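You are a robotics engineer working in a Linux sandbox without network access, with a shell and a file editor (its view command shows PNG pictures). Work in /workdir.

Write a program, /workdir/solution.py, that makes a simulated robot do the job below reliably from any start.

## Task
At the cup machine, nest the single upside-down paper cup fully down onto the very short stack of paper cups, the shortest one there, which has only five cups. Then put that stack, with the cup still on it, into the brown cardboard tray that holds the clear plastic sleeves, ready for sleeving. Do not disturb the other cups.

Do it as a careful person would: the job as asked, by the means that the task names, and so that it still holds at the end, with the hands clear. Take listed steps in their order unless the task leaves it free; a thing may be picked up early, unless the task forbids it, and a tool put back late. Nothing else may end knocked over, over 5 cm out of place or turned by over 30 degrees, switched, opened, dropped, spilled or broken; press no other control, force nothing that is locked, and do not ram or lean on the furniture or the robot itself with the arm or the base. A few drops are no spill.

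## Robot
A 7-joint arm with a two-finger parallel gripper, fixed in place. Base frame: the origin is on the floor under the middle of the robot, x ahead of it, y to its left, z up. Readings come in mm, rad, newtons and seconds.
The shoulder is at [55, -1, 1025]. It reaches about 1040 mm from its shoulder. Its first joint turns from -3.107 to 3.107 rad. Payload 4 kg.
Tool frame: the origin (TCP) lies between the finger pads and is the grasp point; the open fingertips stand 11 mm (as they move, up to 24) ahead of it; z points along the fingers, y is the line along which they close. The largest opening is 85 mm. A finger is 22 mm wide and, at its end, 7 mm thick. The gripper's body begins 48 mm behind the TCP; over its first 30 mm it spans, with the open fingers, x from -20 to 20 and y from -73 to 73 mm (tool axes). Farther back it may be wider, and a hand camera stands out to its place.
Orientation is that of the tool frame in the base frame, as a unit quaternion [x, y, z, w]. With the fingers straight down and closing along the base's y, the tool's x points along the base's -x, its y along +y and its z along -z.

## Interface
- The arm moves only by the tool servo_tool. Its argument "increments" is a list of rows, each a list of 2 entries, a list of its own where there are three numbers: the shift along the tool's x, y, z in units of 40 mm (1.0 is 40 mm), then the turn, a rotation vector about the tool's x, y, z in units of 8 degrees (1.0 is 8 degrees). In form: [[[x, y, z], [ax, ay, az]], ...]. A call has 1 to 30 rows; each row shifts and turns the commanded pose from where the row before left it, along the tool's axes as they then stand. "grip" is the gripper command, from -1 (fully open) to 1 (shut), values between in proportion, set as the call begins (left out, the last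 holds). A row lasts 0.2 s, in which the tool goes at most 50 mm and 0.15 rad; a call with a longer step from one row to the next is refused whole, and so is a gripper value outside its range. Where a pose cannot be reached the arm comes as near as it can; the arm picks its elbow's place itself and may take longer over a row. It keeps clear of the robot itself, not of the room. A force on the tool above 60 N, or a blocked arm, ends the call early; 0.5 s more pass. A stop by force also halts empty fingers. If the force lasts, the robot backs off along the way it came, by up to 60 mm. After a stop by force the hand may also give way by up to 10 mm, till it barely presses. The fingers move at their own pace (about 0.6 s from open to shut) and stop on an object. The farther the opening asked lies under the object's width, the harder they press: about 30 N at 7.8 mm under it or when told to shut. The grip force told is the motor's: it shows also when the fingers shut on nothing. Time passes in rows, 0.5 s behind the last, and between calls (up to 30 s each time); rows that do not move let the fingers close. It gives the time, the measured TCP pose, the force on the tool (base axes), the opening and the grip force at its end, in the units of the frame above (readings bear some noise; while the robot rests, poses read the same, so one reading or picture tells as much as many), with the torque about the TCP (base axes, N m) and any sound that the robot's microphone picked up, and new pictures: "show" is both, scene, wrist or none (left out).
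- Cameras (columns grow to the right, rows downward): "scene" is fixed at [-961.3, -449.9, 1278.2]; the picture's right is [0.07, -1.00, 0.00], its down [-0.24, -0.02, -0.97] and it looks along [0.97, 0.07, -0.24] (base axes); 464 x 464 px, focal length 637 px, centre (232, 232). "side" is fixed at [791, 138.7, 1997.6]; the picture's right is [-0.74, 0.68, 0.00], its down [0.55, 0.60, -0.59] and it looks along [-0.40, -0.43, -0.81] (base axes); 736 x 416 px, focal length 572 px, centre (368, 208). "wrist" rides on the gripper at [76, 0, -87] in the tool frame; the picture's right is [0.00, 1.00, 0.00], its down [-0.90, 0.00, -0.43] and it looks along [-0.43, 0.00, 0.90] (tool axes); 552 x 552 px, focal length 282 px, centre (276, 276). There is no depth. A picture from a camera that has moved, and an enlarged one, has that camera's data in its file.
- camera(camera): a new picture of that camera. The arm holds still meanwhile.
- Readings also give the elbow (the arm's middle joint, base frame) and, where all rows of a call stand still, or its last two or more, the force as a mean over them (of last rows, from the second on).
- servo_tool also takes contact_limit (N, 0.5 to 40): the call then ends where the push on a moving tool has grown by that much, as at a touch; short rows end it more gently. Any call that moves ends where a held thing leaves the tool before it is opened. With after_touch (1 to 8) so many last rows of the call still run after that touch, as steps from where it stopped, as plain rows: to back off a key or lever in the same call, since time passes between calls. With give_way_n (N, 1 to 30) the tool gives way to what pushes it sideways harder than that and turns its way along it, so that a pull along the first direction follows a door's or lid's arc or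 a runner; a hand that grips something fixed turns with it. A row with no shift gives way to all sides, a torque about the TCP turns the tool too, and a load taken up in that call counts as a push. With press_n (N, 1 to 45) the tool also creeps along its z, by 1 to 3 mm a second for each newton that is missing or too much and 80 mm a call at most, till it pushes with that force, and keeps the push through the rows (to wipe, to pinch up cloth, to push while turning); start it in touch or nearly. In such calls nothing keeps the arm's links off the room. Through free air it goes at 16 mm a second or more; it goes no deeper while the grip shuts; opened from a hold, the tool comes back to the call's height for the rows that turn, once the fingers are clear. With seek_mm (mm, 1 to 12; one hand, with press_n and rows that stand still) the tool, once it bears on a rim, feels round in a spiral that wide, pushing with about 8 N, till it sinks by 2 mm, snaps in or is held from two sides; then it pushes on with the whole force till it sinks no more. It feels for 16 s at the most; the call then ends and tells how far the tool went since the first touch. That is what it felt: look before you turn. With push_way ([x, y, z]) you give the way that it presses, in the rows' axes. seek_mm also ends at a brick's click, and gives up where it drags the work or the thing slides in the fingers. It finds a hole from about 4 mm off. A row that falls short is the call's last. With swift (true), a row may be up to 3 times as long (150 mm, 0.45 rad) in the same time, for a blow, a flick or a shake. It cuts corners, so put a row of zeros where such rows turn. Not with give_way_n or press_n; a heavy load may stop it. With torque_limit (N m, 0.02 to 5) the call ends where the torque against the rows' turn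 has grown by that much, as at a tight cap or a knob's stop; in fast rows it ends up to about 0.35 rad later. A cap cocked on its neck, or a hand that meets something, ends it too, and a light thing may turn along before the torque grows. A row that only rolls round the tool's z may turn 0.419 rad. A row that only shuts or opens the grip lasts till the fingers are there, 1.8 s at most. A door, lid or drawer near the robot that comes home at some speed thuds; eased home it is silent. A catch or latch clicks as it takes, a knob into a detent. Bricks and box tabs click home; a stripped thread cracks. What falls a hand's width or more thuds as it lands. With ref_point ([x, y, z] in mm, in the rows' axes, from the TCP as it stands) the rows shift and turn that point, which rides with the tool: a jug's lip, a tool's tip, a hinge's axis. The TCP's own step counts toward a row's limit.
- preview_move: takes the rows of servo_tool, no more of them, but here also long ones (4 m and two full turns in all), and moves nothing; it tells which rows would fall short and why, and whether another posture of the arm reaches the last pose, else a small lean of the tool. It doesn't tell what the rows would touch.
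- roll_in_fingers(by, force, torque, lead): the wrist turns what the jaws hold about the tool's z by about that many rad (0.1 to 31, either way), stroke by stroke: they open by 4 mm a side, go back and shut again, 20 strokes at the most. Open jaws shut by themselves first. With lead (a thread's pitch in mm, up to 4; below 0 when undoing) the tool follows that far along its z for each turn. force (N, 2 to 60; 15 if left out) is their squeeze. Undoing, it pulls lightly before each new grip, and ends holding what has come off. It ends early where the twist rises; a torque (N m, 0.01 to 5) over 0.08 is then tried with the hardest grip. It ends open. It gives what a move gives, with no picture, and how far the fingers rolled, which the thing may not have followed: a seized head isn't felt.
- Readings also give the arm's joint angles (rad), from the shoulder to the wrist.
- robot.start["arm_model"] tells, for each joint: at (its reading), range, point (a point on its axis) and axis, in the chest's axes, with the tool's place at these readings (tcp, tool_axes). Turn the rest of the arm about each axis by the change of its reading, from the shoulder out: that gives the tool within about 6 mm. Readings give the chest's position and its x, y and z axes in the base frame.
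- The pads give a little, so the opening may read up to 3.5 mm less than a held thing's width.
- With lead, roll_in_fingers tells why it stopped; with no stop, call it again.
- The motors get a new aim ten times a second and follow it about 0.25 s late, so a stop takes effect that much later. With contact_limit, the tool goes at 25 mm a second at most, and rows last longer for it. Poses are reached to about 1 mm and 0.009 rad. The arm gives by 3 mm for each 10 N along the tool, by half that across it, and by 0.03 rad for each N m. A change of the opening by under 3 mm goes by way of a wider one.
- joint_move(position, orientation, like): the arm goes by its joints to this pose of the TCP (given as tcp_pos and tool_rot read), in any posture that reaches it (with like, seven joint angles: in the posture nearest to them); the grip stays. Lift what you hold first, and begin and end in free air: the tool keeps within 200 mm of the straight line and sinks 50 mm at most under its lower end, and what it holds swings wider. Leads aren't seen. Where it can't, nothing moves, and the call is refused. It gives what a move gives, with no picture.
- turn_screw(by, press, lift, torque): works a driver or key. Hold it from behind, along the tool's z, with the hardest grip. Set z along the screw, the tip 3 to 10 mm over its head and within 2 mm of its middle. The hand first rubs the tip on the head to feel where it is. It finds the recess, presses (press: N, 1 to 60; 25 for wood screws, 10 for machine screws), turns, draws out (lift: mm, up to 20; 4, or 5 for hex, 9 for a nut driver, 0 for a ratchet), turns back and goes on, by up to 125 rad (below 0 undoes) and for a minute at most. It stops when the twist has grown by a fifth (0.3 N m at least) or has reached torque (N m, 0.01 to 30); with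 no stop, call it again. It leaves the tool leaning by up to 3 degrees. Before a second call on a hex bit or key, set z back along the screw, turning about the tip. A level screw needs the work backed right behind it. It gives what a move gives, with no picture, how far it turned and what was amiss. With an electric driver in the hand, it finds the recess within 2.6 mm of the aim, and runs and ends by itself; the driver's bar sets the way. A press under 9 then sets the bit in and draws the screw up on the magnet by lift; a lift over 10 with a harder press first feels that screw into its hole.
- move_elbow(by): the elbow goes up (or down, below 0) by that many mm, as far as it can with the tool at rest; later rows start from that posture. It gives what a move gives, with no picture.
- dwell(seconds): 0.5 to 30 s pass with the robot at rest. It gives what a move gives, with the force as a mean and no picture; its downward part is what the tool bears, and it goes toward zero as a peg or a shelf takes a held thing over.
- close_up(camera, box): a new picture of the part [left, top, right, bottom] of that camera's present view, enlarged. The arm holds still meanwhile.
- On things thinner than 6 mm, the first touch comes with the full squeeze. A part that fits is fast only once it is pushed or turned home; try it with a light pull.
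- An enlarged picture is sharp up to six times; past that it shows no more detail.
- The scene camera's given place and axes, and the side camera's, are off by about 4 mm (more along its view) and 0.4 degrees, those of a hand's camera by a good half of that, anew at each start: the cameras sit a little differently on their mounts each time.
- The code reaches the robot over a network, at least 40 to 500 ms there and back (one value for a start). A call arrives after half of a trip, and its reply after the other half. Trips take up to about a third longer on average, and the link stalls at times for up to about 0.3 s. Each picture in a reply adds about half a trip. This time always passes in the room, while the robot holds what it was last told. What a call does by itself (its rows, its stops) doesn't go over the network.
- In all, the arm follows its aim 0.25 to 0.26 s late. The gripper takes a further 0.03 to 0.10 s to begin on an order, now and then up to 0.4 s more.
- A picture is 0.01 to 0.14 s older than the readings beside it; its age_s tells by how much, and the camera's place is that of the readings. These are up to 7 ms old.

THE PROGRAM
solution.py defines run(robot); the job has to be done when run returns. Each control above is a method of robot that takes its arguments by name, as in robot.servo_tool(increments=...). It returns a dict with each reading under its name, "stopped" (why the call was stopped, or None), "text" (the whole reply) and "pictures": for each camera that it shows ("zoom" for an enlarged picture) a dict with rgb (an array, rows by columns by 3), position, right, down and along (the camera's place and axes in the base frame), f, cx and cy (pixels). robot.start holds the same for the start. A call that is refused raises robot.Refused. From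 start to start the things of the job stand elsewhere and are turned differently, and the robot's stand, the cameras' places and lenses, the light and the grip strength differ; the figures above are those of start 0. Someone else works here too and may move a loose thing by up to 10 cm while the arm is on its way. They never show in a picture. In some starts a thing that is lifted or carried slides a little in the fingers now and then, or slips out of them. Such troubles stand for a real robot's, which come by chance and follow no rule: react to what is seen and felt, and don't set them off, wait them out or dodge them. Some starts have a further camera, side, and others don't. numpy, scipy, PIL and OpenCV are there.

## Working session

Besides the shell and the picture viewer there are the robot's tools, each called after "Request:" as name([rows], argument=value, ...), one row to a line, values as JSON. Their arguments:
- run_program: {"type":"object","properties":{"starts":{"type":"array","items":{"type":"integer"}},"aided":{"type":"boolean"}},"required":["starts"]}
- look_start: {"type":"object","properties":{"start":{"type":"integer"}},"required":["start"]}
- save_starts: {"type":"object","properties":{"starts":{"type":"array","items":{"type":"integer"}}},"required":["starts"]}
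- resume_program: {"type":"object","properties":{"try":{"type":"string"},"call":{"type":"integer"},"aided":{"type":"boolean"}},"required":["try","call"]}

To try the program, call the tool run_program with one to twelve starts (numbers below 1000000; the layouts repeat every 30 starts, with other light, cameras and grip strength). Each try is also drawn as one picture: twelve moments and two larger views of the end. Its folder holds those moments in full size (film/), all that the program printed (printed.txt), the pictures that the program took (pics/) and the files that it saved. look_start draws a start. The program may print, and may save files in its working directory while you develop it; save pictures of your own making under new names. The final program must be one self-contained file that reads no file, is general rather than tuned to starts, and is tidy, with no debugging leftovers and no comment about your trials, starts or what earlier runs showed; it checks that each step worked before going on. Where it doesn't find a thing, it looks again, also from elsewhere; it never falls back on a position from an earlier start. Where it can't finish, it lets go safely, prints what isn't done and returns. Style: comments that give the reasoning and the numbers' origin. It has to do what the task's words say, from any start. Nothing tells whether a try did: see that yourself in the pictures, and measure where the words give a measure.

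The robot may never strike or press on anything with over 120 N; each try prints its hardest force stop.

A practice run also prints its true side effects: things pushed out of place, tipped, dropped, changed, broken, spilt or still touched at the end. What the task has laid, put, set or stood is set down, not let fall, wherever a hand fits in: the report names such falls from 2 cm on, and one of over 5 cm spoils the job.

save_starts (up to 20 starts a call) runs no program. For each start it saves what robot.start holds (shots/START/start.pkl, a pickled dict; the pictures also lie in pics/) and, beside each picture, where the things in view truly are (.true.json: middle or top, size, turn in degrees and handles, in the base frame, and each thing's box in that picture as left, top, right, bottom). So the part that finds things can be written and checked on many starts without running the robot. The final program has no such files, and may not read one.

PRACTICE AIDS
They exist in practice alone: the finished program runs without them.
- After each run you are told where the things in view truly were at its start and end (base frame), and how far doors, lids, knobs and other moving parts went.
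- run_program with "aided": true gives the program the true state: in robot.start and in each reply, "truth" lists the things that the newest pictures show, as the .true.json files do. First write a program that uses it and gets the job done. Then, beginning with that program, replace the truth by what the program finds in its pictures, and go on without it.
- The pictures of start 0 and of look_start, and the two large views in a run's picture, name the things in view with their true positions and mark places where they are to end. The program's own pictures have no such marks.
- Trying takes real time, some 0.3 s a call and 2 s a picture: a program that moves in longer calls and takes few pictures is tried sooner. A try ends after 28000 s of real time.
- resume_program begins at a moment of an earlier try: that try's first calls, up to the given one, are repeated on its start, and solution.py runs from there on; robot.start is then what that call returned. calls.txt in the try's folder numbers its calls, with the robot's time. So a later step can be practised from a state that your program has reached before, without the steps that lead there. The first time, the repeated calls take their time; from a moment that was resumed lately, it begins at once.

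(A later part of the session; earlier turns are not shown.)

Request:
run_program(starts=[2,4,5,6,8,12,13,15,16,17,18,20], aided=true)

```text
start 2: the program ran to its end; ended at 68 s after 31 calls; force stops 0; side effects: none; picture: runs/008_start2/film.png
truly, at the start (base frame, mm): paper cup stack middle [675.0, 71.0, 970.0], turned -160.0 degrees; cardboard tray middle [524.0, -392.0, 784.0], turned -90.0 degrees; top cup middle [476.0, -18.0, 872.0], turned 106.0 degrees; top cup middle [478.0, -72.0, 876.0], turned -60.0 degrees; top cup middle [528.0, -103.0, 880.0], turned -90.0 degrees; top cup middle [571.0, -146.0, 918.0], turned -35.0 degrees; paper cup stack middle [477.0, -16.0, 821.0], turned 106.0 degrees; top cup middle [627.0, -114.0, 939.0], turned 60.0 degrees; paper cup stack middle [479.0, -70.0, 823.0], turned -60.0 degrees; top cup middle [579.0, -94.0, 880.0], turned 180.0 degrees; top cup middle [676.0, -96.0, 977.0], turned -123.0 degrees; top cup middle [491.0, -174.0, 859.0], turned 179.0 degrees; paper cup stack middle [529.0, -102.0, 825.0], turned -90.0 degrees; paper cup stack middle [572.0, -147.0, 865.0], turned -35.0 degrees; paper cup stack middle [627.0, -115.0, 886.0], turned 60.0 degrees; paper cup stack middle [676.0, -96.0, 924.0], turned -123.0 degrees
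truly, at the end (base frame, mm): paper cup stack middle [534.0, -404.0, 797.0], turned 126.0 degrees; cardboard tray middle [524.0, -392.0, 784.0], turned -90.0 degrees; top cup middle [512.0, -221.0, 859.0], turned -141.0 degrees; top cup middle [491.0, -174.0, 859.0], turned 179.0 degrees; top cup middle [534.0, -404.0, 811.0], turned -161.0 degrees; paper cup stack middle [512.0, -222.0, 815.0], turned -141.0 degrees; top cup middle [642.0, -259.0, 968.0], turned 164.0 degrees; paper cup stack middle [582.0, -283.0, 821.0], turned -12.0 degrees; paper cup stack middle [564.0, -234.0, 819.0], turned 100.0 degrees; paper cup stack middle [642.0, -259.0, 916.0], turned 164.0 degrees; paper cup stack middle [490.0, -174.0, 815.0], turned 179.0 degrees; top cup middle [571.0, -146.0, 918.0], turned -35.0 degrees; paper cup stack middle [572.0, -147.0, 865.0], turned -35.0 degrees; plastic sleeve middle [533.0, -411.0, 765.0]; top cup middle [528.0, -103.0, 880.0], turned -90.0 degrees; block of sleeves middle [534.0, -410.0, 757.0]
truly, parts that move: deck start button slides from 0 (shut) to 3 (open) mm: -0 at the start, -0 to -0 on the way, -0 at the end; deck stop button slides from 0 (shut) to 3 (open) mm: -0 at the start, -0 to -0 on the way, -0 at the end

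start 4: the program crashed; ended at 0 s after 1 calls; force stops 0; side effects: none; picture: runs/008_start4/film.png
truly, at the start (base frame, mm): paper cup stack middle [513.0, -404.0, 970.0], turned 39.0 degrees; cardboard tray middle [93.0, -648.0, 784.0], turned -135.0 degrees; top cup middle [224.0, -470.0, 859.0], turned 134.0 degrees; top cup middle [206.0, -518.0, 859.0], turned 174.0 degrees; paper cup stack middle [224.0, -470.0, 815.0], turned 134.0 degrees; top cup middle [288.0, -389.0, 876.0], turned -105.0 degrees; paper cup stack middle [205.0, -518.0, 815.0], turned 174.0 degrees; top cup middle [301.0, -507.0, 918.0], turned -80.0 degrees; top cup middle [301.0, -446.0, 880.0], turned -135.0 degrees
truly, at the end (base frame, mm): paper cup stack middle [513.0, -404.0, 970.0], turned 39.0 degrees; cardboard tray middle [93.0, -648.0, 784.0], turned -135.0 degrees; top cup middle [224.0, -470.0, 859.0], turned 134.0 degrees; top cup middle [206.0, -518.0, 859.0], turned 174.0 degrees; paper cup stack middle [224.0, -470.0, 815.0], turned 134.0 degrees; top cup middle [288.0, -389.0, 876.0], turned -105.0 degrees; paper cup stack middle [205.0, -518.0, 815.0], turned 174.0 degrees; top cup middle [301.0, -507.0, 918.0], turned -80.0 degrees; top cup middle [301.0, -446.0, 880.0], turned -135.0 degrees
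Traceback (most recent call last):
  File "solution.py", line 40, in run
    job(robot)
    ~~~^^^^^^^
  File "solution.py", line 79, in job
    a.jump(np.array([440.,0,1200]),down(180,-45)); a.go(a.cp,show='wrist'); log('v1')
    ~~~~~~^^^^^^^^^^^^^^^^^^^^^^^^^^^^^^^^^^^^^^^
  File "solution.py", line 38, in jump
    s.last=s.r.joint_move(position=list(map(float,p)),orientation=Rot.from_matrix(R).as_quat().tolist(),like=[q1,0.2,0,1.3,0,1.6,(az-q1)%(2*np.pi)-np.pi]); s.cp,s.cR=np.array(p,float),R
           ~~~~~~~~~~~~~~^^^^^^^^^^^^^^^^^^^^^^^^^^^^^^^^^^^^^^^^^^^^^^^^^^^^^^^^^^^^^^^^^^^^^^^^^^^^^^^^^^^^^^^^^^^^^^^^^^^^^^^^^^^^^^^^^^^^^^^^^^^^^^^^^
Refused: it found no way there; nothing moved

start 5: the program ran to its end; ended at 81 s after 31 calls; force stops 0; side effects: none; picture: runs/008_start5/film.png
truly, at the start (base frame, mm): paper cup stack middle [668.0, 70.0, 970.0], turned 72.0 degrees; cardboard tray middle [524.0, -392.0, 784.0], turned -90.0 degrees; top cup middle [491.0, -174.0, 859.0], turned 179.0 degrees; top cup middle [512.0, -221.0, 859.0], turned -141.0 degrees; top cup middle [478.0, -72.0, 876.0], turned -60.0 degrees; top cup middle [571.0, -146.0, 918.0], turned -35.0 degrees; top cup middle [528.0, -103.0, 880.0], turned -90.0 degrees; paper cup stack middle [490.0, -174.0, 815.0], turned 179.0 degrees; paper cup stack middle [512.0, -222.0, 815.0], turned -141.0 degrees; top cup middle [642.0, -259.0, 968.0], turned 164.0 degrees; top cup middle [476.0, -18.0, 872.0], turned 106.0 degrees; paper cup stack middle [572.0, -147.0, 865.0], turned -35.0 degrees; paper cup stack middle [479.0, -70.0, 823.0], turned -60.0 degrees; top cup middle [627.0, -114.0, 939.0], turned 60.0 degrees; paper cup stack middle [642.0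, -259.0, 916.0], turned 164.0 degrees; paper cup stack middle [529.0, -102.0, 825.0], turned -90.0 degrees
truly, at the end (base frame, mm): paper cup stack middle [532.0, -404.0, 797.0], turned -3.0 degrees; cardboard tray middle [524.0, -392.0, 784.0], turned -90.0 degrees; top cup middle [512.0, -221.0, 859.0], turned -141.0 degrees; top cup middle [491.0, -174.0, 859.0], turned 179.0 degrees; top cup middle [532.0, -404.0, 812.0], turned -165.0 degrees; paper cup stack middle [512.0, -222.0, 815.0], turned -141.0 degrees; top cup middle [642.0, -259.0, 968.0], turned 164.0 degrees; paper cup stack middle [582.0, -283.0, 821.0], turned -12.0 degrees; paper cup stack middle [564.0, -234.0, 819.0], turned 100.0 degrees; paper cup stack middle [642.0, -259.0, 916.0], turned 164.0 degrees; paper cup stack middle [490.0, -174.0, 815.0], turned 179.0 degrees; top cup middle [571.0, -146.0, 918.0], turned -35.0 degrees; paper cup stack middle [572.0, -147.0, 865.0], turned -35.0 degrees; plastic sleeve middle [530.0, -405.0, 763.0]; plastic sleeve middle [523.0, -431.0, 766.0]; top cup middle [528.0, -103.0, 880.0], turned -90.0 degrees
truly, parts that move: deck start button slides from 0 (shut) to 3 (open) mm: -0 at the start, -0 to -0 on the way, -0 at the end; deck stop button slides from 0 (shut) to 3 (open) mm: -0 at the start, -0 to -0 on the way, -0 at the end

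start 6: the program ran to its end; ended at 59 s after 31 calls; force stops 0; side effects: none; picture: runs/008_start6/film.png
truly, at the start (base frame, mm): paper cup stack middle [589.0, -395.0, 970.0], turned 27.0 degrees; cardboard tray middle [164.0, -648.0, 784.0], turned -135.0 degrees; top cup middle [395.0, -349.0, 872.0], turned 61.0 degrees; top cup middle [359.0, -389.0, 876.0], turned -105.0 degrees; top cup middle [371.0, -446.0, 880.0], turned -135.0 degrees; paper cup stack middle [397.0, -349.0, 821.0], turned 61.0 degrees; top cup middle [371.0, -507.0, 918.0], turned -80.0 degrees; top cup middle [434.0, -524.0, 939.0], turned 15.0 degrees; top cup middle [414.0, -476.0, 880.0], turned 135.0 degrees; paper cup stack middle [360.0, -388.0, 823.0], turned -105.0 degrees; top cup middle [481.0, -546.0, 977.0], turned -168.0 degrees; top cup middle [295.0, -470.0, 859.0], turned 134.0 degrees; deck start button middle [615.0, -469.0, 955.0], slid to -0.0 (shut 0.0, open 3.0); paper cup stack middle [373.0, -445.0, 825.0], turned -135.0 degrees; paper cup stack middle [434.0, -525.0, 886.0], turned 15.0 degrees; paper cup stack middle [371.0, -508.0, 865.0], turned -80.0 degrees
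truly, at the end (base frame, mm): paper cup stack middle [161.0, -665.0, 797.0], turned -48.0 degrees; cardboard tray middle [164.0, -648.0, 784.0], turned -135.0 degrees; top cup middle [277.0, -518.0, 859.0], turned 174.0 degrees; top cup middle [295.0, -470.0, 859.0], turned 134.0 degrees; paper cup stack middle [276.0, -518.0, 815.0], turned 174.0 degrees; top cup middle [161.0, -665.0, 812.0], turned 144.0 degrees; top cup middle [342.0, -637.0, 968.0], turned 119.0 degrees; paper cup stack middle [282.0, -611.0, 821.0], turned -57.0 degrees; paper cup stack middle [304.0, -564.0, 819.0], turned 55.0 degrees; paper cup stack middle [342.0, -637.0, 916.0], turned 119.0 degrees; paper cup stack middle [295.0, -470.0, 815.0], turned 134.0 degrees; top cup middle [371.0, -507.0, 918.0], turned -80.0 degrees; paper cup stack middle [371.0, -508.0, 865.0], turned -80.0 degrees; plastic sleeve middle [157.0, -667.0, 761.0]; top cup middle [371.0, -446.0, 880.0], turned -135.0 degrees; block of sleeves middle [159.0, -667.0, 757.0]
truly, parts that move: deck start button slides from 0 (shut) to 3 (open) mm: -0 at the start, -0 to -0 on the way, -0 at the end; deck stop button slides from 0 (shut) to 3 (open) mm: -0 at the start, -0 to -0 on the way, -0 at the end

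start 8: the program ran to its end; ended at 65 s after 31 calls; force stops 0; side effects: none; picture: runs/008_start8/film.png
truly, at the start (base frame, mm): paper cup stack middle [524.0, -401.0, 970.0], turned -141.0 degrees; cardboard tray middle [93.0, -648.0, 784.0], turned -135.0 degrees; top cup middle [324.0, -349.0, 872.0], turned 61.0 degrees; top cup middle [288.0, -389.0, 876.0], turned -105.0 degrees; top cup middle [301.0, -446.0, 880.0], turned -135.0 degrees; top cup middle [301.0, -507.0, 918.0], turned -80.0 degrees; top cup middle [363.0, -524.0, 939.0], turned 15.0 degrees; paper cup stack middle [326.0, -349.0, 821.0], turned 61.0 degrees; top cup middle [410.0, -546.0, 977.0], turned -168.0 degrees; top cup middle [343.0, -476.0, 880.0], turned 135.0 degrees; paper cup stack middle [289.0, -388.0, 823.0], turned -105.0 degrees; top cup middle [224.0, -470.0, 859.0], turned 134.0 degrees; paper cup stack middle [301.0, -508.0, 865.0], turned -80.0 degrees; paper cup stack middle [302.0, -445.0, 825.0], turned -135.0 degrees; paper cup stack middle [363.0, -525.0, 886.0], turned 15.0 degrees; paper cup stack middle [410.0, -546.0, 924.0], turned -168.0 degrees
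truly, at the end (base frame, mm): paper cup stack middle [90.0, -661.0, 797.0], turned 141.0 degrees; cardboard tray middle [93.0, -648.0, 784.0], turned -135.0 degrees; top cup middle [206.0, -518.0, 859.0], turned 174.0 degrees; top cup middle [224.0, -470.0, 859.0], turned 134.0 degrees; top cup middle [90.0, -661.0, 812.0], turned 146.0 degrees; paper cup stack middle [205.0, -519.0, 815.0], turned 174.0 degrees; top cup middle [271.0, -637.0, 968.0], turned 119.0 degrees; paper cup stack middle [211.0, -611.0, 821.0], turned -57.0 degrees; paper cup stack middle [233.0, -564.0, 819.0], turned 55.0 degrees; paper cup stack middle [271.0, -637.0, 916.0], turned 119.0 degrees; paper cup stack middle [224.0, -470.0, 815.0], turned 134.0 degrees; top cup middle [301.0, -507.0, 918.0], turned -80.0 degrees; paper cup stack middle [301.0, -508.0, 865.0], turned -80.0 degrees; plastic sleeve middle [87.0, -667.0, 762.0]; block of sleeves middle [88.0, -667.0, 757.0]; top cup middle [301.0, -446.0, 880.0], turned -135.0 degrees
truly, parts that move: deck stop button slides from 0 (shut) to 3 (open) mm: -0 at the start, -0 to -0 on the way, -0 at the end; deck start button slides from 0 (shut) to 3 (open) mm: -0 at the start, -0 to -0 on the way, -0 at the end

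start 12: the program ran to its end; ended at 64 s after 31 calls; force stops 0; side effects: none; picture: runs/008_start12/film.png
truly, at the start (base frame, mm): paper cup stack middle [529.0, -424.0, 970.0], turned 96.0 degrees; cardboard tray middle [93.0, -648.0, 784.0], turned -135.0 degrees; top cup middle [324.0, -349.0, 872.0], turned 61.0 degrees; top cup middle [288.0, -389.0, 876.0], turned -105.0 degrees; top cup middle [301.0, -446.0, 880.0], turned -135.0 degrees; top cup middle [301.0, -507.0, 918.0], turned -80.0 degrees; paper cup stack middle [326.0, -349.0, 821.0], turned 61.0 degrees; paper cup stack middle [289.0, -388.0, 823.0], turned -105.0 degrees; top cup middle [363.0, -524.0, 939.0], turned 15.0 degrees; top cup middle [343.0, -476.0, 880.0], turned 135.0 degrees; top cup middle [224.0, -470.0, 859.0], turned 134.0 degrees; top cup middle [410.0, -546.0, 977.0], turned -168.0 degrees; paper cup stack middle [302.0, -445.0, 825.0], turned -135.0 degrees; paper cup stack middle [301.0, -508.0, 865.0], turned -80.0 degrees; paper cup stack middle [363.0, -525.0, 886.0], turned 15.0 degrees; paper cup stack middle [410.0, -546.0, 924.0], turned -168.0 degrees
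truly, at the end (base frame, mm): paper cup stack middle [90.0, -663.0, 797.0], turned 21.0 degrees; cardboard tray middle [93.0, -648.0, 784.0], turned -135.0 degrees; top cup middle [206.0, -518.0, 859.0], turned 174.0 degrees; top cup middle [224.0, -470.0, 859.0], turned 134.0 degrees; top cup middle [90.0, -663.0, 812.0], turned 150.0 degrees; paper cup stack middle [205.0, -518.0, 815.0], turned 174.0 degrees; top cup middle [271.0, -637.0, 968.0], turned 119.0 degrees; paper cup stack middle [211.0, -611.0, 821.0], turned -57.0 degrees; paper cup stack middle [233.0, -564.0, 819.0], turned 55.0 degrees; paper cup stack middle [271.0, -637.0, 916.0], turned 119.0 degrees; paper cup stack middle [224.0, -470.0, 815.0], turned 134.0 degrees; top cup middle [301.0, -507.0, 918.0], turned -80.0 degrees; paper cup stack middle [301.0, -508.0, 865.0], turned -80.0 degrees; top cup middle [301.0, -446.0, 880.0], turned -135.0 degrees; plastic sleeve middle [87.0, -667.0, 761.0]; block of sleeves middle [88.0, -667.0, 757.0]
truly, parts that move: deck stop button slides from 0 (shut) to 3 (open) mm: -0 at the start, -0 to -0 on the way, -0 at the end; deck start button slides from 0 (shut) to 3 (open) mm: -0 at the start, -0 to -0 on the way, -0 at the end

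start 13: the program ran to its end; ended at 60 s after 31 calls; force stops 0; side effects: none; picture: runs/008_start13/film.png
truly, at the start (base frame, mm): paper cup stack middle [524.0, -419.0, 970.0], turned 19.0 degrees; cardboard tray middle [93.0, -648.0, 784.0], turned -135.0 degrees; top cup middle [288.0, -389.0, 876.0], turned -105.0 degrees; top cup middle [324.0, -349.0, 872.0], turned 61.0 degrees; top cup middle [301.0, -446.0, 880.0], turned -135.0 degrees; top cup middle [301.0, -507.0, 918.0], turned -80.0 degrees; top cup middle [363.0, -524.0, 939.0], turned 15.0 degrees; top cup middle [410.0, -546.0, 977.0], turned -168.0 degrees; top cup middle [343.0, -476.0, 880.0], turned 135.0 degrees; top cup middle [224.0, -470.0, 859.0], turned 134.0 degrees; paper cup stack middle [289.0, -388.0, 823.0], turned -105.0 degrees; paper cup stack middle [326.0, -349.0, 821.0], turned 61.0 degrees; paper cup stack middle [301.0, -508.0, 865.0], turned -80.0 degrees; paper cup stack middle [302.0, -445.0, 825.0], turned -135.0 degrees; paper cup stack middle [363.0, -525.0, 886.0], turned 15.0 degrees; top cup middle [206.0, -518.0, 859.0], turned 174.0 degrees
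truly, at the end (base frame, mm): paper cup stack middle [89.0, -661.0, 797.0], turned -56.0 degrees; cardboard tray middle [93.0, -648.0, 784.0], turned -135.0 degrees; top cup middle [206.0, -518.0, 859.0], turned 174.0 degrees; top cup middle [224.0, -470.0, 859.0], turned 134.0 degrees; top cup middle [89.0, -662.0, 812.0], turned 150.0 degrees; paper cup stack middle [205.0, -518.0, 815.0], turned 174.0 degrees; top cup middle [271.0, -637.0, 968.0], turned 119.0 degrees; paper cup stack middle [211.0, -611.0, 821.0], turned -57.0 degrees; paper cup stack middle [271.0, -637.0, 916.0], turned 119.0 degrees; paper cup stack middle [233.0, -564.0, 819.0], turned 55.0 degrees; paper cup stack middle [224.0, -470.0, 815.0], turned 134.0 degrees; top cup middle [301.0, -507.0, 918.0], turned -80.0 degrees; paper cup stack middle [301.0, -508.0, 865.0], turned -80.0 degrees; plastic sleeve middle [86.0, -669.0, 761.0]; top cup middle [301.0, -446.0, 880.0], turned -135.0 degrees; block of sleeves middle [88.0, -668.0, 757.0]
truly, parts that move: deck stop button slides from 0 (shut) to 3 (open) mm: -0 at the start, -0 to -0 on the way, -0 at the end; deck start button slides from 0 (shut) to 3 (open) mm: -0 at the start, -0 to -0 on the way, -0 at the end

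start 15: the program ran to its end; ended at 62 s after 31 calls; force stops 0; side effects: none; picture: runs/008_start15/film.png
truly, at the start (base frame, mm): paper cup stack middle [553.0, -359.0, 970.0], turned 27.0 degrees; cardboard tray middle [128.0, -612.0, 784.0], turned -135.0 degrees; top cup middle [359.0, -314.0, 872.0], turned 61.0 degrees; top cup middle [323.0, -353.0, 876.0], turned -105.0 degrees; top cup middle [398.0, -488.0, 939.0], turned 15.0 degrees; top cup middle [445.0, -510.0, 977.0], turned -168.0 degrees; top cup middle [336.0, -410.0, 880.0], turned -135.0 degrees; top cup middle [336.0, -472.0, 918.0], turned -80.0 degrees; top cup middle [379.0, -440.0, 880.0], turned 135.0 degrees; paper cup stack middle [361.0, -314.0, 821.0], turned 61.0 degrees; deck start button middle [580.0, -434.0, 955.0], slid to -0.0 (shut 0.0, open 3.0); deck stop button middle [598.0, -416.0, 955.0], slid to -0.0 (shut 0.0, open 3.0); paper cup stack middle [446.0, -510.0, 924.0], turned -168.0 degrees; paper cup stack middle [325.0, -353.0, 823.0], turned -105.0 degrees; top cup middle [450.0, -562.0, 993.0], turned 92.0 degrees; paper cup stack middle [398.0, -489.0, 886.0], turned 15.0 degrees
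truly, at the end (base frame, mm): paper cup stack middle [125.0, -627.0, 797.0], turned -52.0 degrees; cardboard tray middle [128.0, -612.0, 784.0], turned -135.0 degrees; top cup middle [242.0, -483.0, 859.0], turned 174.0 degrees; top cup middle [259.0, -434.0, 859.0], turned 134.0 degrees; top cup middle [126.0, -626.0, 812.0], turned 146.0 degrees; paper cup stack middle [241.0, -483.0, 815.0], turned 174.0 degrees; top cup middle [306.0, -601.0, 968.0], turned 119.0 degrees; paper cup stack middle [247.0, -576.0, 821.0], turned -57.0 degrees; paper cup stack middle [269.0, -529.0, 819.0], turned 55.0 degrees; paper cup stack middle [306.0, -601.0, 916.0], turned 119.0 degrees; paper cup stack middle [259.0, -434.0, 815.0], turned 134.0 degrees; top cup middle [336.0, -472.0, 918.0], turned -80.0 degrees; paper cup stack middle [336.0, -473.0, 865.0], turned -80.0 degrees; plastic sleeve middle [124.0, -630.0, 763.0]; top cup middle [336.0, -410.0, 880.0], turned -135.0 degrees; block of sleeves middle [124.0, -632.0, 757.0]
truly, parts that move: deck start button slides from 0 (shut) to 3 (open) mm: -0 at the start, -0 to -0 on the way, -0 at the end; deck stop button slides from 0 (shut) to 3 (open) mm: -0 at the start, -0 to -0 on the way, -0 at the end

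start 16: the program ran to its end; ended at 70 s after 31 calls; force stops 0; side effects: none; picture: runs/008_start16/film.png
truly, at the start (base frame, mm): paper cup stack middle [669.0, 18.0, 970.0], turned 72.0 degrees; cardboard tray middle [524.0, -442.0, 784.0], turned -90.0 degrees; top cup middle [563.0, 340.0, 947.0], turned 130.0 degrees; paper cup stack middle [563.0, 340.0, 895.0], turned 130.0 degrees; top cup middle [510.0, 453.0, 956.0], turned -61.0 degrees; top cup middle [476.0, -68.0, 872.0], turned 106.0 degrees; top cup middle [510.0, 100.0, 775.0], turned -90.0 degrees; top cup middle [385.0, 445.0, 876.0], turned -115.0 degrees; paper cup stack middle [510.0, 453.0, 903.0], turned -61.0 degrees; top cup middle [280.0, 435.0, 876.0], turned 111.0 degrees; paper cup stack middle [477.0, -66.0, 821.0], turned 106.0 degrees; deck stop button middle [717.0, 29.0, 955.0], slid to -0.0 (shut 0.0, open 3.0); paper cup stack middle [563.0, 340.0, 809.0], turned 130.0 degrees; top cup middle [478.0, -122.0, 876.0], turned -60.0 degrees; deck start button middle [717.0, 3.0, 955.0], slid to -0.0 (shut 0.0, open 3.0); counted cup stack middle [385.0, 445.0, 823.0], turned -115.0 degrees
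truly, at the end (base frame, mm): paper cup stack middle [532.0, -455.0, 797.0], turned -4.0 degrees; cardboard tray middle [524.0, -442.0, 784.0], turned -90.0 degrees; top cup middle [512.0, -271.0, 859.0], turned -141.0 degrees; top cup middle [491.0, -224.0, 859.0], turned 179.0 degrees; top cup middle [532.0, -455.0, 811.0], turned -165.0 degrees; paper cup stack middle [512.0, -272.0, 815.0], turned -141.0 degrees; top cup middle [642.0, -309.0, 968.0], turned 164.0 degrees; paper cup stack middle [582.0, -333.0, 821.0], turned -12.0 degrees; paper cup stack middle [642.0, -309.0, 916.0], turned 164.0 degrees; paper cup stack middle [564.0, -284.0, 819.0], turned 100.0 degrees; paper cup stack middle [490.0, -224.0, 815.0], turned 179.0 degrees; top cup middle [571.0, -196.0, 918.0], turned -35.0 degrees; paper cup stack middle [572.0, -197.0, 865.0], turned -35.0 degrees; plastic sleeve middle [531.0, -462.0, 763.0]; top cup middle [528.0, -153.0, 880.0], turned -90.0 degrees; plastic sleeve middle [528.0, -488.0, 767.0]
truly, parts that move: deck stop button slides from 0 (shut) to 3 (open) mm: -0 at the start, -0 to -0 on the way, -0 at the end; deck start button slides from 0 (shut) to 3 (open) mm: -0 at the start, -0 to -0 on the way, -0 at the end

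start 17: the program ran to its end; ended at 77 s after 31 calls; force stops 0; side effects: none; picture: runs/008_start17/film.png
truly, at the start (base frame, mm): paper cup stack middle [657.0, 67.0, 970.0], turned -162.0 degrees; cardboard tray middle [524.0, -392.0, 784.0], turned -90.0 degrees; top cup middle [476.0, -18.0, 872.0], turned 106.0 degrees; top cup middle [478.0, -72.0, 876.0], turned -60.0 degrees; top cup middle [563.0, 390.0, 947.0], turned 130.0 degrees; paper cup stack middle [477.0, -16.0, 821.0], turned 106.0 degrees; top cup middle [528.0, -103.0, 880.0], turned -90.0 degrees; paper cup stack middle [479.0, -70.0, 823.0], turned -60.0 degrees; paper cup stack middle [563.0, 390.0, 895.0], turned 130.0 degrees; deck stop button middle [717.0, 79.0, 955.0], slid to -0.0 (shut 0.0, open 3.0); deck start button middle [717.0, 53.0, 955.0], slid to -0.0 (shut 0.0, open 3.0)
truly, at the end (base frame, mm): paper cup stack middle [533.0, -404.0, 797.0], turned 124.0 degrees; cardboard tray middle [524.0, -392.0, 784.0], turned -90.0 degrees; top cup middle [512.0, -221.0, 859.0], turned -141.0 degrees; top cup middle [491.0, -174.0, 859.0], turned 179.0 degrees; top cup middle [533.0, -404.0, 812.0], turned -164.0 degrees; paper cup stack middle [512.0, -222.0, 815.0], turned -141.0 degrees; top cup middle [642.0, -259.0, 968.0], turned 164.0 degrees; paper cup stack middle [582.0, -283.0, 821.0], turned -12.0 degrees; paper cup stack middle [564.0, -234.0, 819.0], turned 100.0 degrees; paper cup stack middle [642.0, -259.0, 916.0], turned 164.0 degrees; paper cup stack middle [490.0, -174.0, 815.0], turned 179.0 degrees; top cup middle [571.0, -146.0, 918.0], turned -35.0 degrees; paper cup stack middle [572.0, -147.0, 865.0], turned -35.0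 degrees; plastic sleeve middle [533.0, -411.0, 761.0]; top cup middle [528.0, -103.0, 880.0], turned -90.0 degrees; block of sleeves middle [534.0, -410.0, 757.0]
truly, parts that move: deck stop button slides from 0 (shut) to 3 (open) mm: -0 at the start, -0 to -0 on the way, -0 at the end; deck start button slides from 0 (shut) to 3 (open) mm: -0 at the start, -0 to -0 on the way, -0 at the end

start 18: the program ran to its end; ended at 66 s after 31 calls; force stops 0; side effects: none; picture: runs/008_start18/film.png
truly, at the start (base frame, mm): paper cup stack middle [669.0, 20.0, 970.0], turned 72.0 degrees; cardboard tray middle [524.0, -442.0, 784.0], turned -90.0 degrees; top cup middle [491.0, -224.0, 859.0], turned 179.0 degrees; top cup middle [512.0, -271.0, 859.0], turned -141.0 degrees; top cup middle [571.0, -196.0, 918.0], turned -35.0 degrees; top cup middle [642.0, -309.0, 968.0], turned 164.0 degrees; top cup middle [478.0, -122.0, 876.0], turned -60.0 degrees; top cup middle [528.0, -153.0, 880.0], turned -90.0 degrees; cup shell stack middle [697.0, -408.0, 1180.0], turned -90.0 degrees; paper cup stack middle [490.0, -224.0, 815.0], turned 179.0 degrees; paper cup stack middle [512.0, -272.0, 815.0], turned -141.0 degrees; paper cup stack middle [642.0, -309.0, 916.0], turned 164.0 degrees; paper cup stack middle [572.0, -197.0, 865.0], turned -35.0 degrees; top cup middle [627.0, -164.0, 939.0], turned 60.0 degrees; top cup middle [691.0, -291.0, 989.0], turned 133.0 degrees; top cup middle [476.0, -68.0, 872.0], turned 106.0 degrees
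truly, at the end (base frame, mm): paper cup stack middle [532.0, -456.0, 797.0], turned -6.0 degrees; cardboard tray middle [524.0, -442.0, 784.0], turned -90.0 degrees; top cup middle [512.0, -271.0, 859.0], turned -141.0 degrees; top cup middle [491.0, -224.0, 859.0], turned 179.0 degrees; top cup middle [532.0, -456.0, 812.0], turned -168.0 degrees; paper cup stack middle [512.0, -272.0, 815.0], turned -141.0 degrees; top cup middle [642.0, -309.0, 968.0], turned 164.0 degrees; paper cup stack middle [582.0, -333.0, 821.0], turned -12.0 degrees; paper cup stack middle [642.0, -309.0, 916.0], turned 164.0 degrees; paper cup stack middle [564.0, -284.0, 819.0], turned 100.0 degrees; paper cup stack middle [490.0, -224.0, 815.0], turned 179.0 degrees; top cup middle [571.0, -196.0, 918.0], turned -35.0 degrees; paper cup stack middle [572.0, -197.0, 865.0], turned -35.0 degrees; plastic sleeve middle [534.0, -459.0, 762.0]; top cup middle [528.0, -153.0, 880.0], turned -90.0 degrees; block of sleeves middle [534.0, -459.0, 757.0]
truly, parts that move: deck stop button slides from 0 (shut) to 3 (open) mm: -0 at the start, -0 to -0 on the way, -0 at the end; deck start button slides from 0 (shut) to 3 (open) mm: -0 at the start, -0 to -0 on the way, -0 at the end

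start 20: the program ran to its end; ended at 68 s after 31 calls; force stops 0; side effects: none; picture: runs/008_start20/film.png
truly, at the start (base frame, mm): paper cup stack middle [471.0, -417.0, 970.0], turned 117.0 degrees; cardboard tray middle [22.0, -648.0, 784.0], turned -135.0 degrees; top cup middle [153.0, -470.0, 859.0], turned 134.0 degrees; top cup middle [136.0, -518.0, 859.0], turned 174.0 degrees; top cup middle [217.0, -389.0, 876.0], turned -105.0 degrees; top cup middle [230.0, -507.0, 918.0], turned -80.0 degrees; top cup middle [230.0, -446.0, 880.0], turned -135.0 degrees; paper cup stack middle [153.0, -470.0, 815.0], turned 134.0 degrees; top cup middle [253.0, -349.0, 872.0], turned 61.0 degrees; paper cup stack middle [135.0, -518.0, 815.0], turned 174.0 degrees; top cup middle [200.0, -637.0, 968.0], turned 119.0 degrees; paper cup stack middle [219.0, -388.0, 823.0], turned -105.0 degrees; paper cup stack middle [230.0, -508.0, 865.0], turned -80.0 degrees; top cup middle [292.0, -524.0, 939.0], turned 15.0 degrees; paper cup stack middle [231.0, -445.0, 825.0], turned -135.0 degrees; top cup middle [273.0, -476.0, 880.0], turned 135.0 degrees
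truly, at the end (base frame, mm): paper cup stack middle [20.0, -662.0, 797.0], turned 39.0 degrees; cardboard tray middle [22.0, -648.0, 784.0], turned -135.0 degrees; top cup middle [136.0, -518.0, 859.0], turned 174.0 degrees; top cup middle [153.0, -470.0, 859.0], turned 134.0 degrees; top cup middle [20.0, -662.0, 811.0], turned 146.0 degrees; paper cup stack middle [135.0, -518.0, 815.0], turned 174.0 degrees; top cup middle [200.0, -637.0, 968.0], turned 119.0 degrees; paper cup stack middle [141.0, -611.0, 821.0], turned -57.0 degrees; paper cup stack middle [200.0, -637.0, 916.0], turned 119.0 degrees; paper cup stack middle [163.0, -564.0, 819.0], turned 55.0 degrees; paper cup stack middle [153.0, -470.0, 815.0], turned 134.0 degrees; top cup middle [230.0, -507.0, 918.0], turned -80.0 degrees; paper cup stack middle [230.0, -508.0, 865.0], turned -80.0 degrees; plastic sleeve middle [14.0, -667.0, 761.0]; top cup middle [230.0, -446.0, 880.0], turned -135.0 degrees; block of sleeves middle [18.0, -667.0, 757.0]
truly, parts that move: deck start button slides from 0 (shut) to 3 (open) mm: -0 at the start, -0 to -0 on the way, -0 at the end; deck stop button slides from 0 (shut) to 3 (open) mm: -0 at the start, -0 to -0 on the way, -0 at the end
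```

```bash
cd /workdir && ls && cat lib1.py && cat aided1.py
```

```text
aided1.py
clear.py
dump.py
dump2.py
lib0.py
lib1.py
pics
runs
shots
solution.py
start0
tools.py
import numpy as np, pickle
from scipy.spatial.transform import Rotation as Rot
Z=[[0,0,0],[0,0,0]]
def down(az,tilt=0):
    R=np.array([[-1.,0,0],[0,1,0],[0,0,-1]])
    return Rot.from_euler('z',az,degrees=True).as_matrix()@Rot.from_euler('y',-tilt,degrees=True).as_matrix()@R
def mframe(truth):
    tr=[t for t in truth if t['name']=='cardboard tray'][0]
    a=tr['yaw']+90
    return Rot.from_euler('z',a,degrees=True).as_matrix(),np.array(tr['centre'])*[1,1,0]
class Arm:
    def __init__(s, robot):
        s.r=robot; s.last=robot.start; s.sync()
    def sync(s): s.cp,s.cR=s.p,s.R
    @property
    def p(s): return np.array(s.last['tcp_pos'],float)
    @property
    def R(s): return Rot.from_quat(s.last['tool_rot']).as_matrix()
    def go(s,p,R=None,step=30,**kw):
        p=np.array(p,float);R=s.cR if R is None else R
        p0,R0=s.cp,s.cR
        rv=Rot.from_matrix(R0.T@R).as_rotvec()
        n=int(max(1,np.ceil(np.linalg.norm(p-p0)/step),np.ceil(np.linalg.norm(rv)/0.12)))
        rows=[];Rc=R0
        for i in range(n):
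            rows.append([(Rc.T@(p-p0)/n/40).tolist(),(rv/n/np.radians(8)).tolist()])
            Rc=Rc@Rot.from_rotvec(rv/n).as_matrix()
        while rows:
            s.last=s.r.servo_tool(increments=rows[:30],**kw); rows=rows[30:]
            if s.last['stopped']: s.sync(); return s.last
        s.cp,s.cR=p,R
        if np.linalg.norm(s.p-p)>4: print('   short by',np.round(s.p-p,1)); s.sync()
        return s.last
    def grip(s,w,n=1,**kw):
        s.last=s.r.servo_tool(increments=[Z]*n,grip=1-2*w/85,**kw); return s.last
    def jump(s,p,R):
        q1=np.arctan2(p[1],p[0]-60); az=np.arctan2(-R[1,1]*0+R[0,1]*-1,R[1,1])
        s.last=s.r.joint_move(position=list(map(float,p)),orientation=Rot.from_matrix(R).as_quat().tolist(),like=[q1,0.2,0,1.3,0,1.6,(az-q1)%(2*np.pi)-np.pi]); s.cp,s.cR=np.array(p,float),R
import numpy as np, pickle
from scipy.spatial.transform import Rotation as Rot
Z=[[0,0,0],[0,0,0]]
def down(az,tilt=0):
    R=np.array([[-1.,0,0],[0,1,0],[0,0,-1]])
    return Rot.from_euler('z',az,degrees=True).as_matrix()@Rot.from_euler('y',-tilt,degrees=True).as_matrix()@R
def mframe(truth):
    tr=[t for t in truth if t['name']=='cardboard tray'][0]
    a=tr['yaw']+90
    return Rot.from_euler('z',a,degrees=True).as_matrix(),np.array(tr['centre'])*[1,1,0]
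class Arm:
    def __init__(s, robot):
        s.r=robot; s.last=robot.start; s.sync()
    def sync(s): s.cp,s.cR=s.p,s.R
    @property
    def p(s): return np.array(s.last['tcp_pos'],float)
    @property
    def R(s): return Rot.from_quat(s.last['tool_rot']).as_matrix()
    def go(s,p,R=None,step=30,**kw):
        p=np.array(p,float);R=s.cR if R is None else R
        p0,R0=s.cp,s.cR
        rv=Rot.from_matrix(R0.T@R).as_rotvec()
        n=int(max(1,np.ceil(np.linalg.norm(p-p0)/step),np.ceil(np.linalg.norm(rv)/0.12)))
        rows=[];Rc=R0
        for i in range(n):
            rows.append([(Rc.T@(p-p0)/n/40).tolist(),(rv/n/np.radians(8)).tolist()])
            Rc=Rc@Rot.from_rotvec(rv/n).as_matrix()
        while rows:
            s.last=s.r.servo_tool(increments=rows[:30],**kw); rows=rows[30:]
            if s.last['stopped']: s.sync(); return s.last
        s.cp,s.cR=p,R
        if np.linalg.norm(s.p-p)>4: print('   short by',np.round(s.p-p,1)); s.sync()
        return s.last
    def grip(s,w,n=1,**kw):
        s.last=s.r.servo_tool(increments=[Z]*n,grip=1-2*w/85,**kw); return s.last
    def jump(s,p,R):
        q1=np.arctan2(p[1],p[0]-60); az=np.arctan2(-R[1,1]*0+R[0,1]*-1,R[1,1])
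        s.last=s.r.joint_move(position=list(map(float,p)),orientation=Rot.from_matrix(R).as_quat().tolist(),like=[q1,0.2,0,1.3,0,1.6,(az-q1)%(2*np.pi)-np.pi]); s.cp,s.cR=np.array(p,float),R
def run(robot):
    job(robot)
LOG=open('log.txt','w')
def print(*a):
    LOG.write(' '.join(map(str,a))+'\n'); LOG.flush()
def job(robot):
    a=Arm(robot)
    tr=robot.start['truth']
    Rm,o=mframe(tr)
    W=lambda *p:Rm@np.array(p,float)+o
    M=lambda p:Rm.T@(np.array(p,float)-o)
    S={}; L=[]
    def log(n):
        r=a.last; s=''
        for t in r.get('truth',[]):
            c=M(t['centre'])
            k=None
            if t['name']=='paper cup stack' and t['size'][2]<90 and max(t['size'])<100: k='st'
            if t['name']=='cardboard tray': k='tray'
            if t['name']=='top cup' and (430<c[1]<740 or c[1]<80 or c[2]<820): k='cup'
            if k:
                S[k]=c
                if k!='tray' or np.hypot(*c[:2])>3: s+=f" | {k} {np.round(c)} t{t['tilt']}"
        print(n,np.round(M(a.p)),'Fz',r['contact_force'][2],'op',r['opening'],r['gripper_force'],r['time'],(r['stopped'] or '')[:60],s)
        if r['pictures']:
            L.append(dict(tag=n,pic={k:v for k,v in r['pictures']['wrist'].items()},tcp=r['tcp_pos'],rot=r['tool_rot'],opening=r['opening'],truth=r.get('truth'),Rm=Rm,o=o)); pickle.dump(L,open('log.pkl','wb'))
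    def lost():
        if a.last['stopped'] and 'left' in a.last['stopped'] or a.last['gripper_force']<2:
            print(a.last['text'][:700]); a.go(a.cp,show='wrist'); log('LOST')
            a.go(np.array([*a.cp[:2],1150]))
            for n,c in (('l2',(-40,600,1290)),('l3',(-40,230,1290)),('l4',(50,430,1290))):
                R=D(170,-35); a.go(W(*c)-R@[76,0,-87],R,step=40,show='wrist'); log(n)
            return True
    D=lambda az,t=20:Rm@down(az,t)
    sh=np.array([60,0,1025.])
    def azfor(p,t=20):
        for az in range(90,50,-2):
            if np.linalg.norm(p-309.5*D(az,t)[:,2]-sh)<718: break
        return az
    S['cup']=np.array([-14,542,775.])
    a.jump(np.array([440.,0,1200]),down(180,-45)); a.go(a.cp,show='wrist'); log('v1')
    for n,c in (('v2',(-40,600,1290)),('v3',(-40,230,1290)),('v4',(50,430,1290))):
        R=D(180,-35); a.go(W(*c)-R@[76,0,-87],R,step=40,show='wrist'); log(n)
    a.go(W(-10,540,1100),D(100,10),step=40)
    c=S['cup']
    a.go(W(c[0],c[1]+20,900),D(90),show='wrist');log('overcup')
    c=S['cup']
    a.go(W(c[0],c[1],830),D(90),grip=1-2*66/85,show='wrist');log('overcup2')
    c=S['cup']
    a.go(W(c[0],c[1],788),step=15);log('atcup')
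    a.grip(40,2,show='wrist');log('grip')
    a.go(W(c[0],c[1],850),show='wrist');log('lift')
    if lost(): return
    st=S['st']; az=azfor(W(st[0],st[1],1052)); print('az',az)
    a.go(W(c[0],c[1],1060),D(az),show='wrist');log('high')
    if lost(): return
    a.go(W(st[0]-55,st[1],1056),show='wrist');log('near')
    if lost(): return
    st=S['st']; off=M(a.p)-S['cup']; print('off',off.round(1))
    a.go(W(st[0]+off[0],st[1]+off[1],1006+25+5+off[2]),show='wrist');log('above')
    if lost(): return
    a.go(W(st[0]+off[0],st[1]+off[1],985-5+off[2]),step=5,contact_limit=6,show='wrist');log('down')
    a.go(a.cp+[0,0,1.5]);log('ease')
    a.go(W(124+off[0],476+off[1],a.cp[2]),step=5,show='wrist');log('slide')
    a.grip(60,2);log('open')
    st=S['st']
    a.go(W(st[0],st[1],1045),show='wrist');log('up')
    a.go(W(st[0],st[1],1020),D(90))
    st=S['st']
    a.go(W(st[0],st[1],968),step=8,contact_limit=6,show='wrist');log('low')
    a.grip(44,2);log('grip2')
    a.go(W(st[0],st[1],985),step=10,show='wrist');log('lift2')
    if lost(): return
    a.go(W(-10,476,985),show='wrist');log('out')
    if lost(): return
    a.go(W(-60,380,975),D(40),show='wrist');log('turn')
    if lost(): return
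    a.go(W(-50,20,975),D(15),show='wrist');log('carry')
    if lost(): return
    t=S['tray']+[8,-12,0]
    a.go(W(t[0],t[1],850),show='wrist');log('overtray')
    if lost(): return
    a.go(W(t[0],t[1],780),step=5,contact_limit=3,show='wrist');log('set')
    a.grip(64,2);log('open')
    a.go(a.cp+[0,0,100],show='wrist');log('up')
    a.go(W(-100,60,1000),show='wrist');log('end')
```

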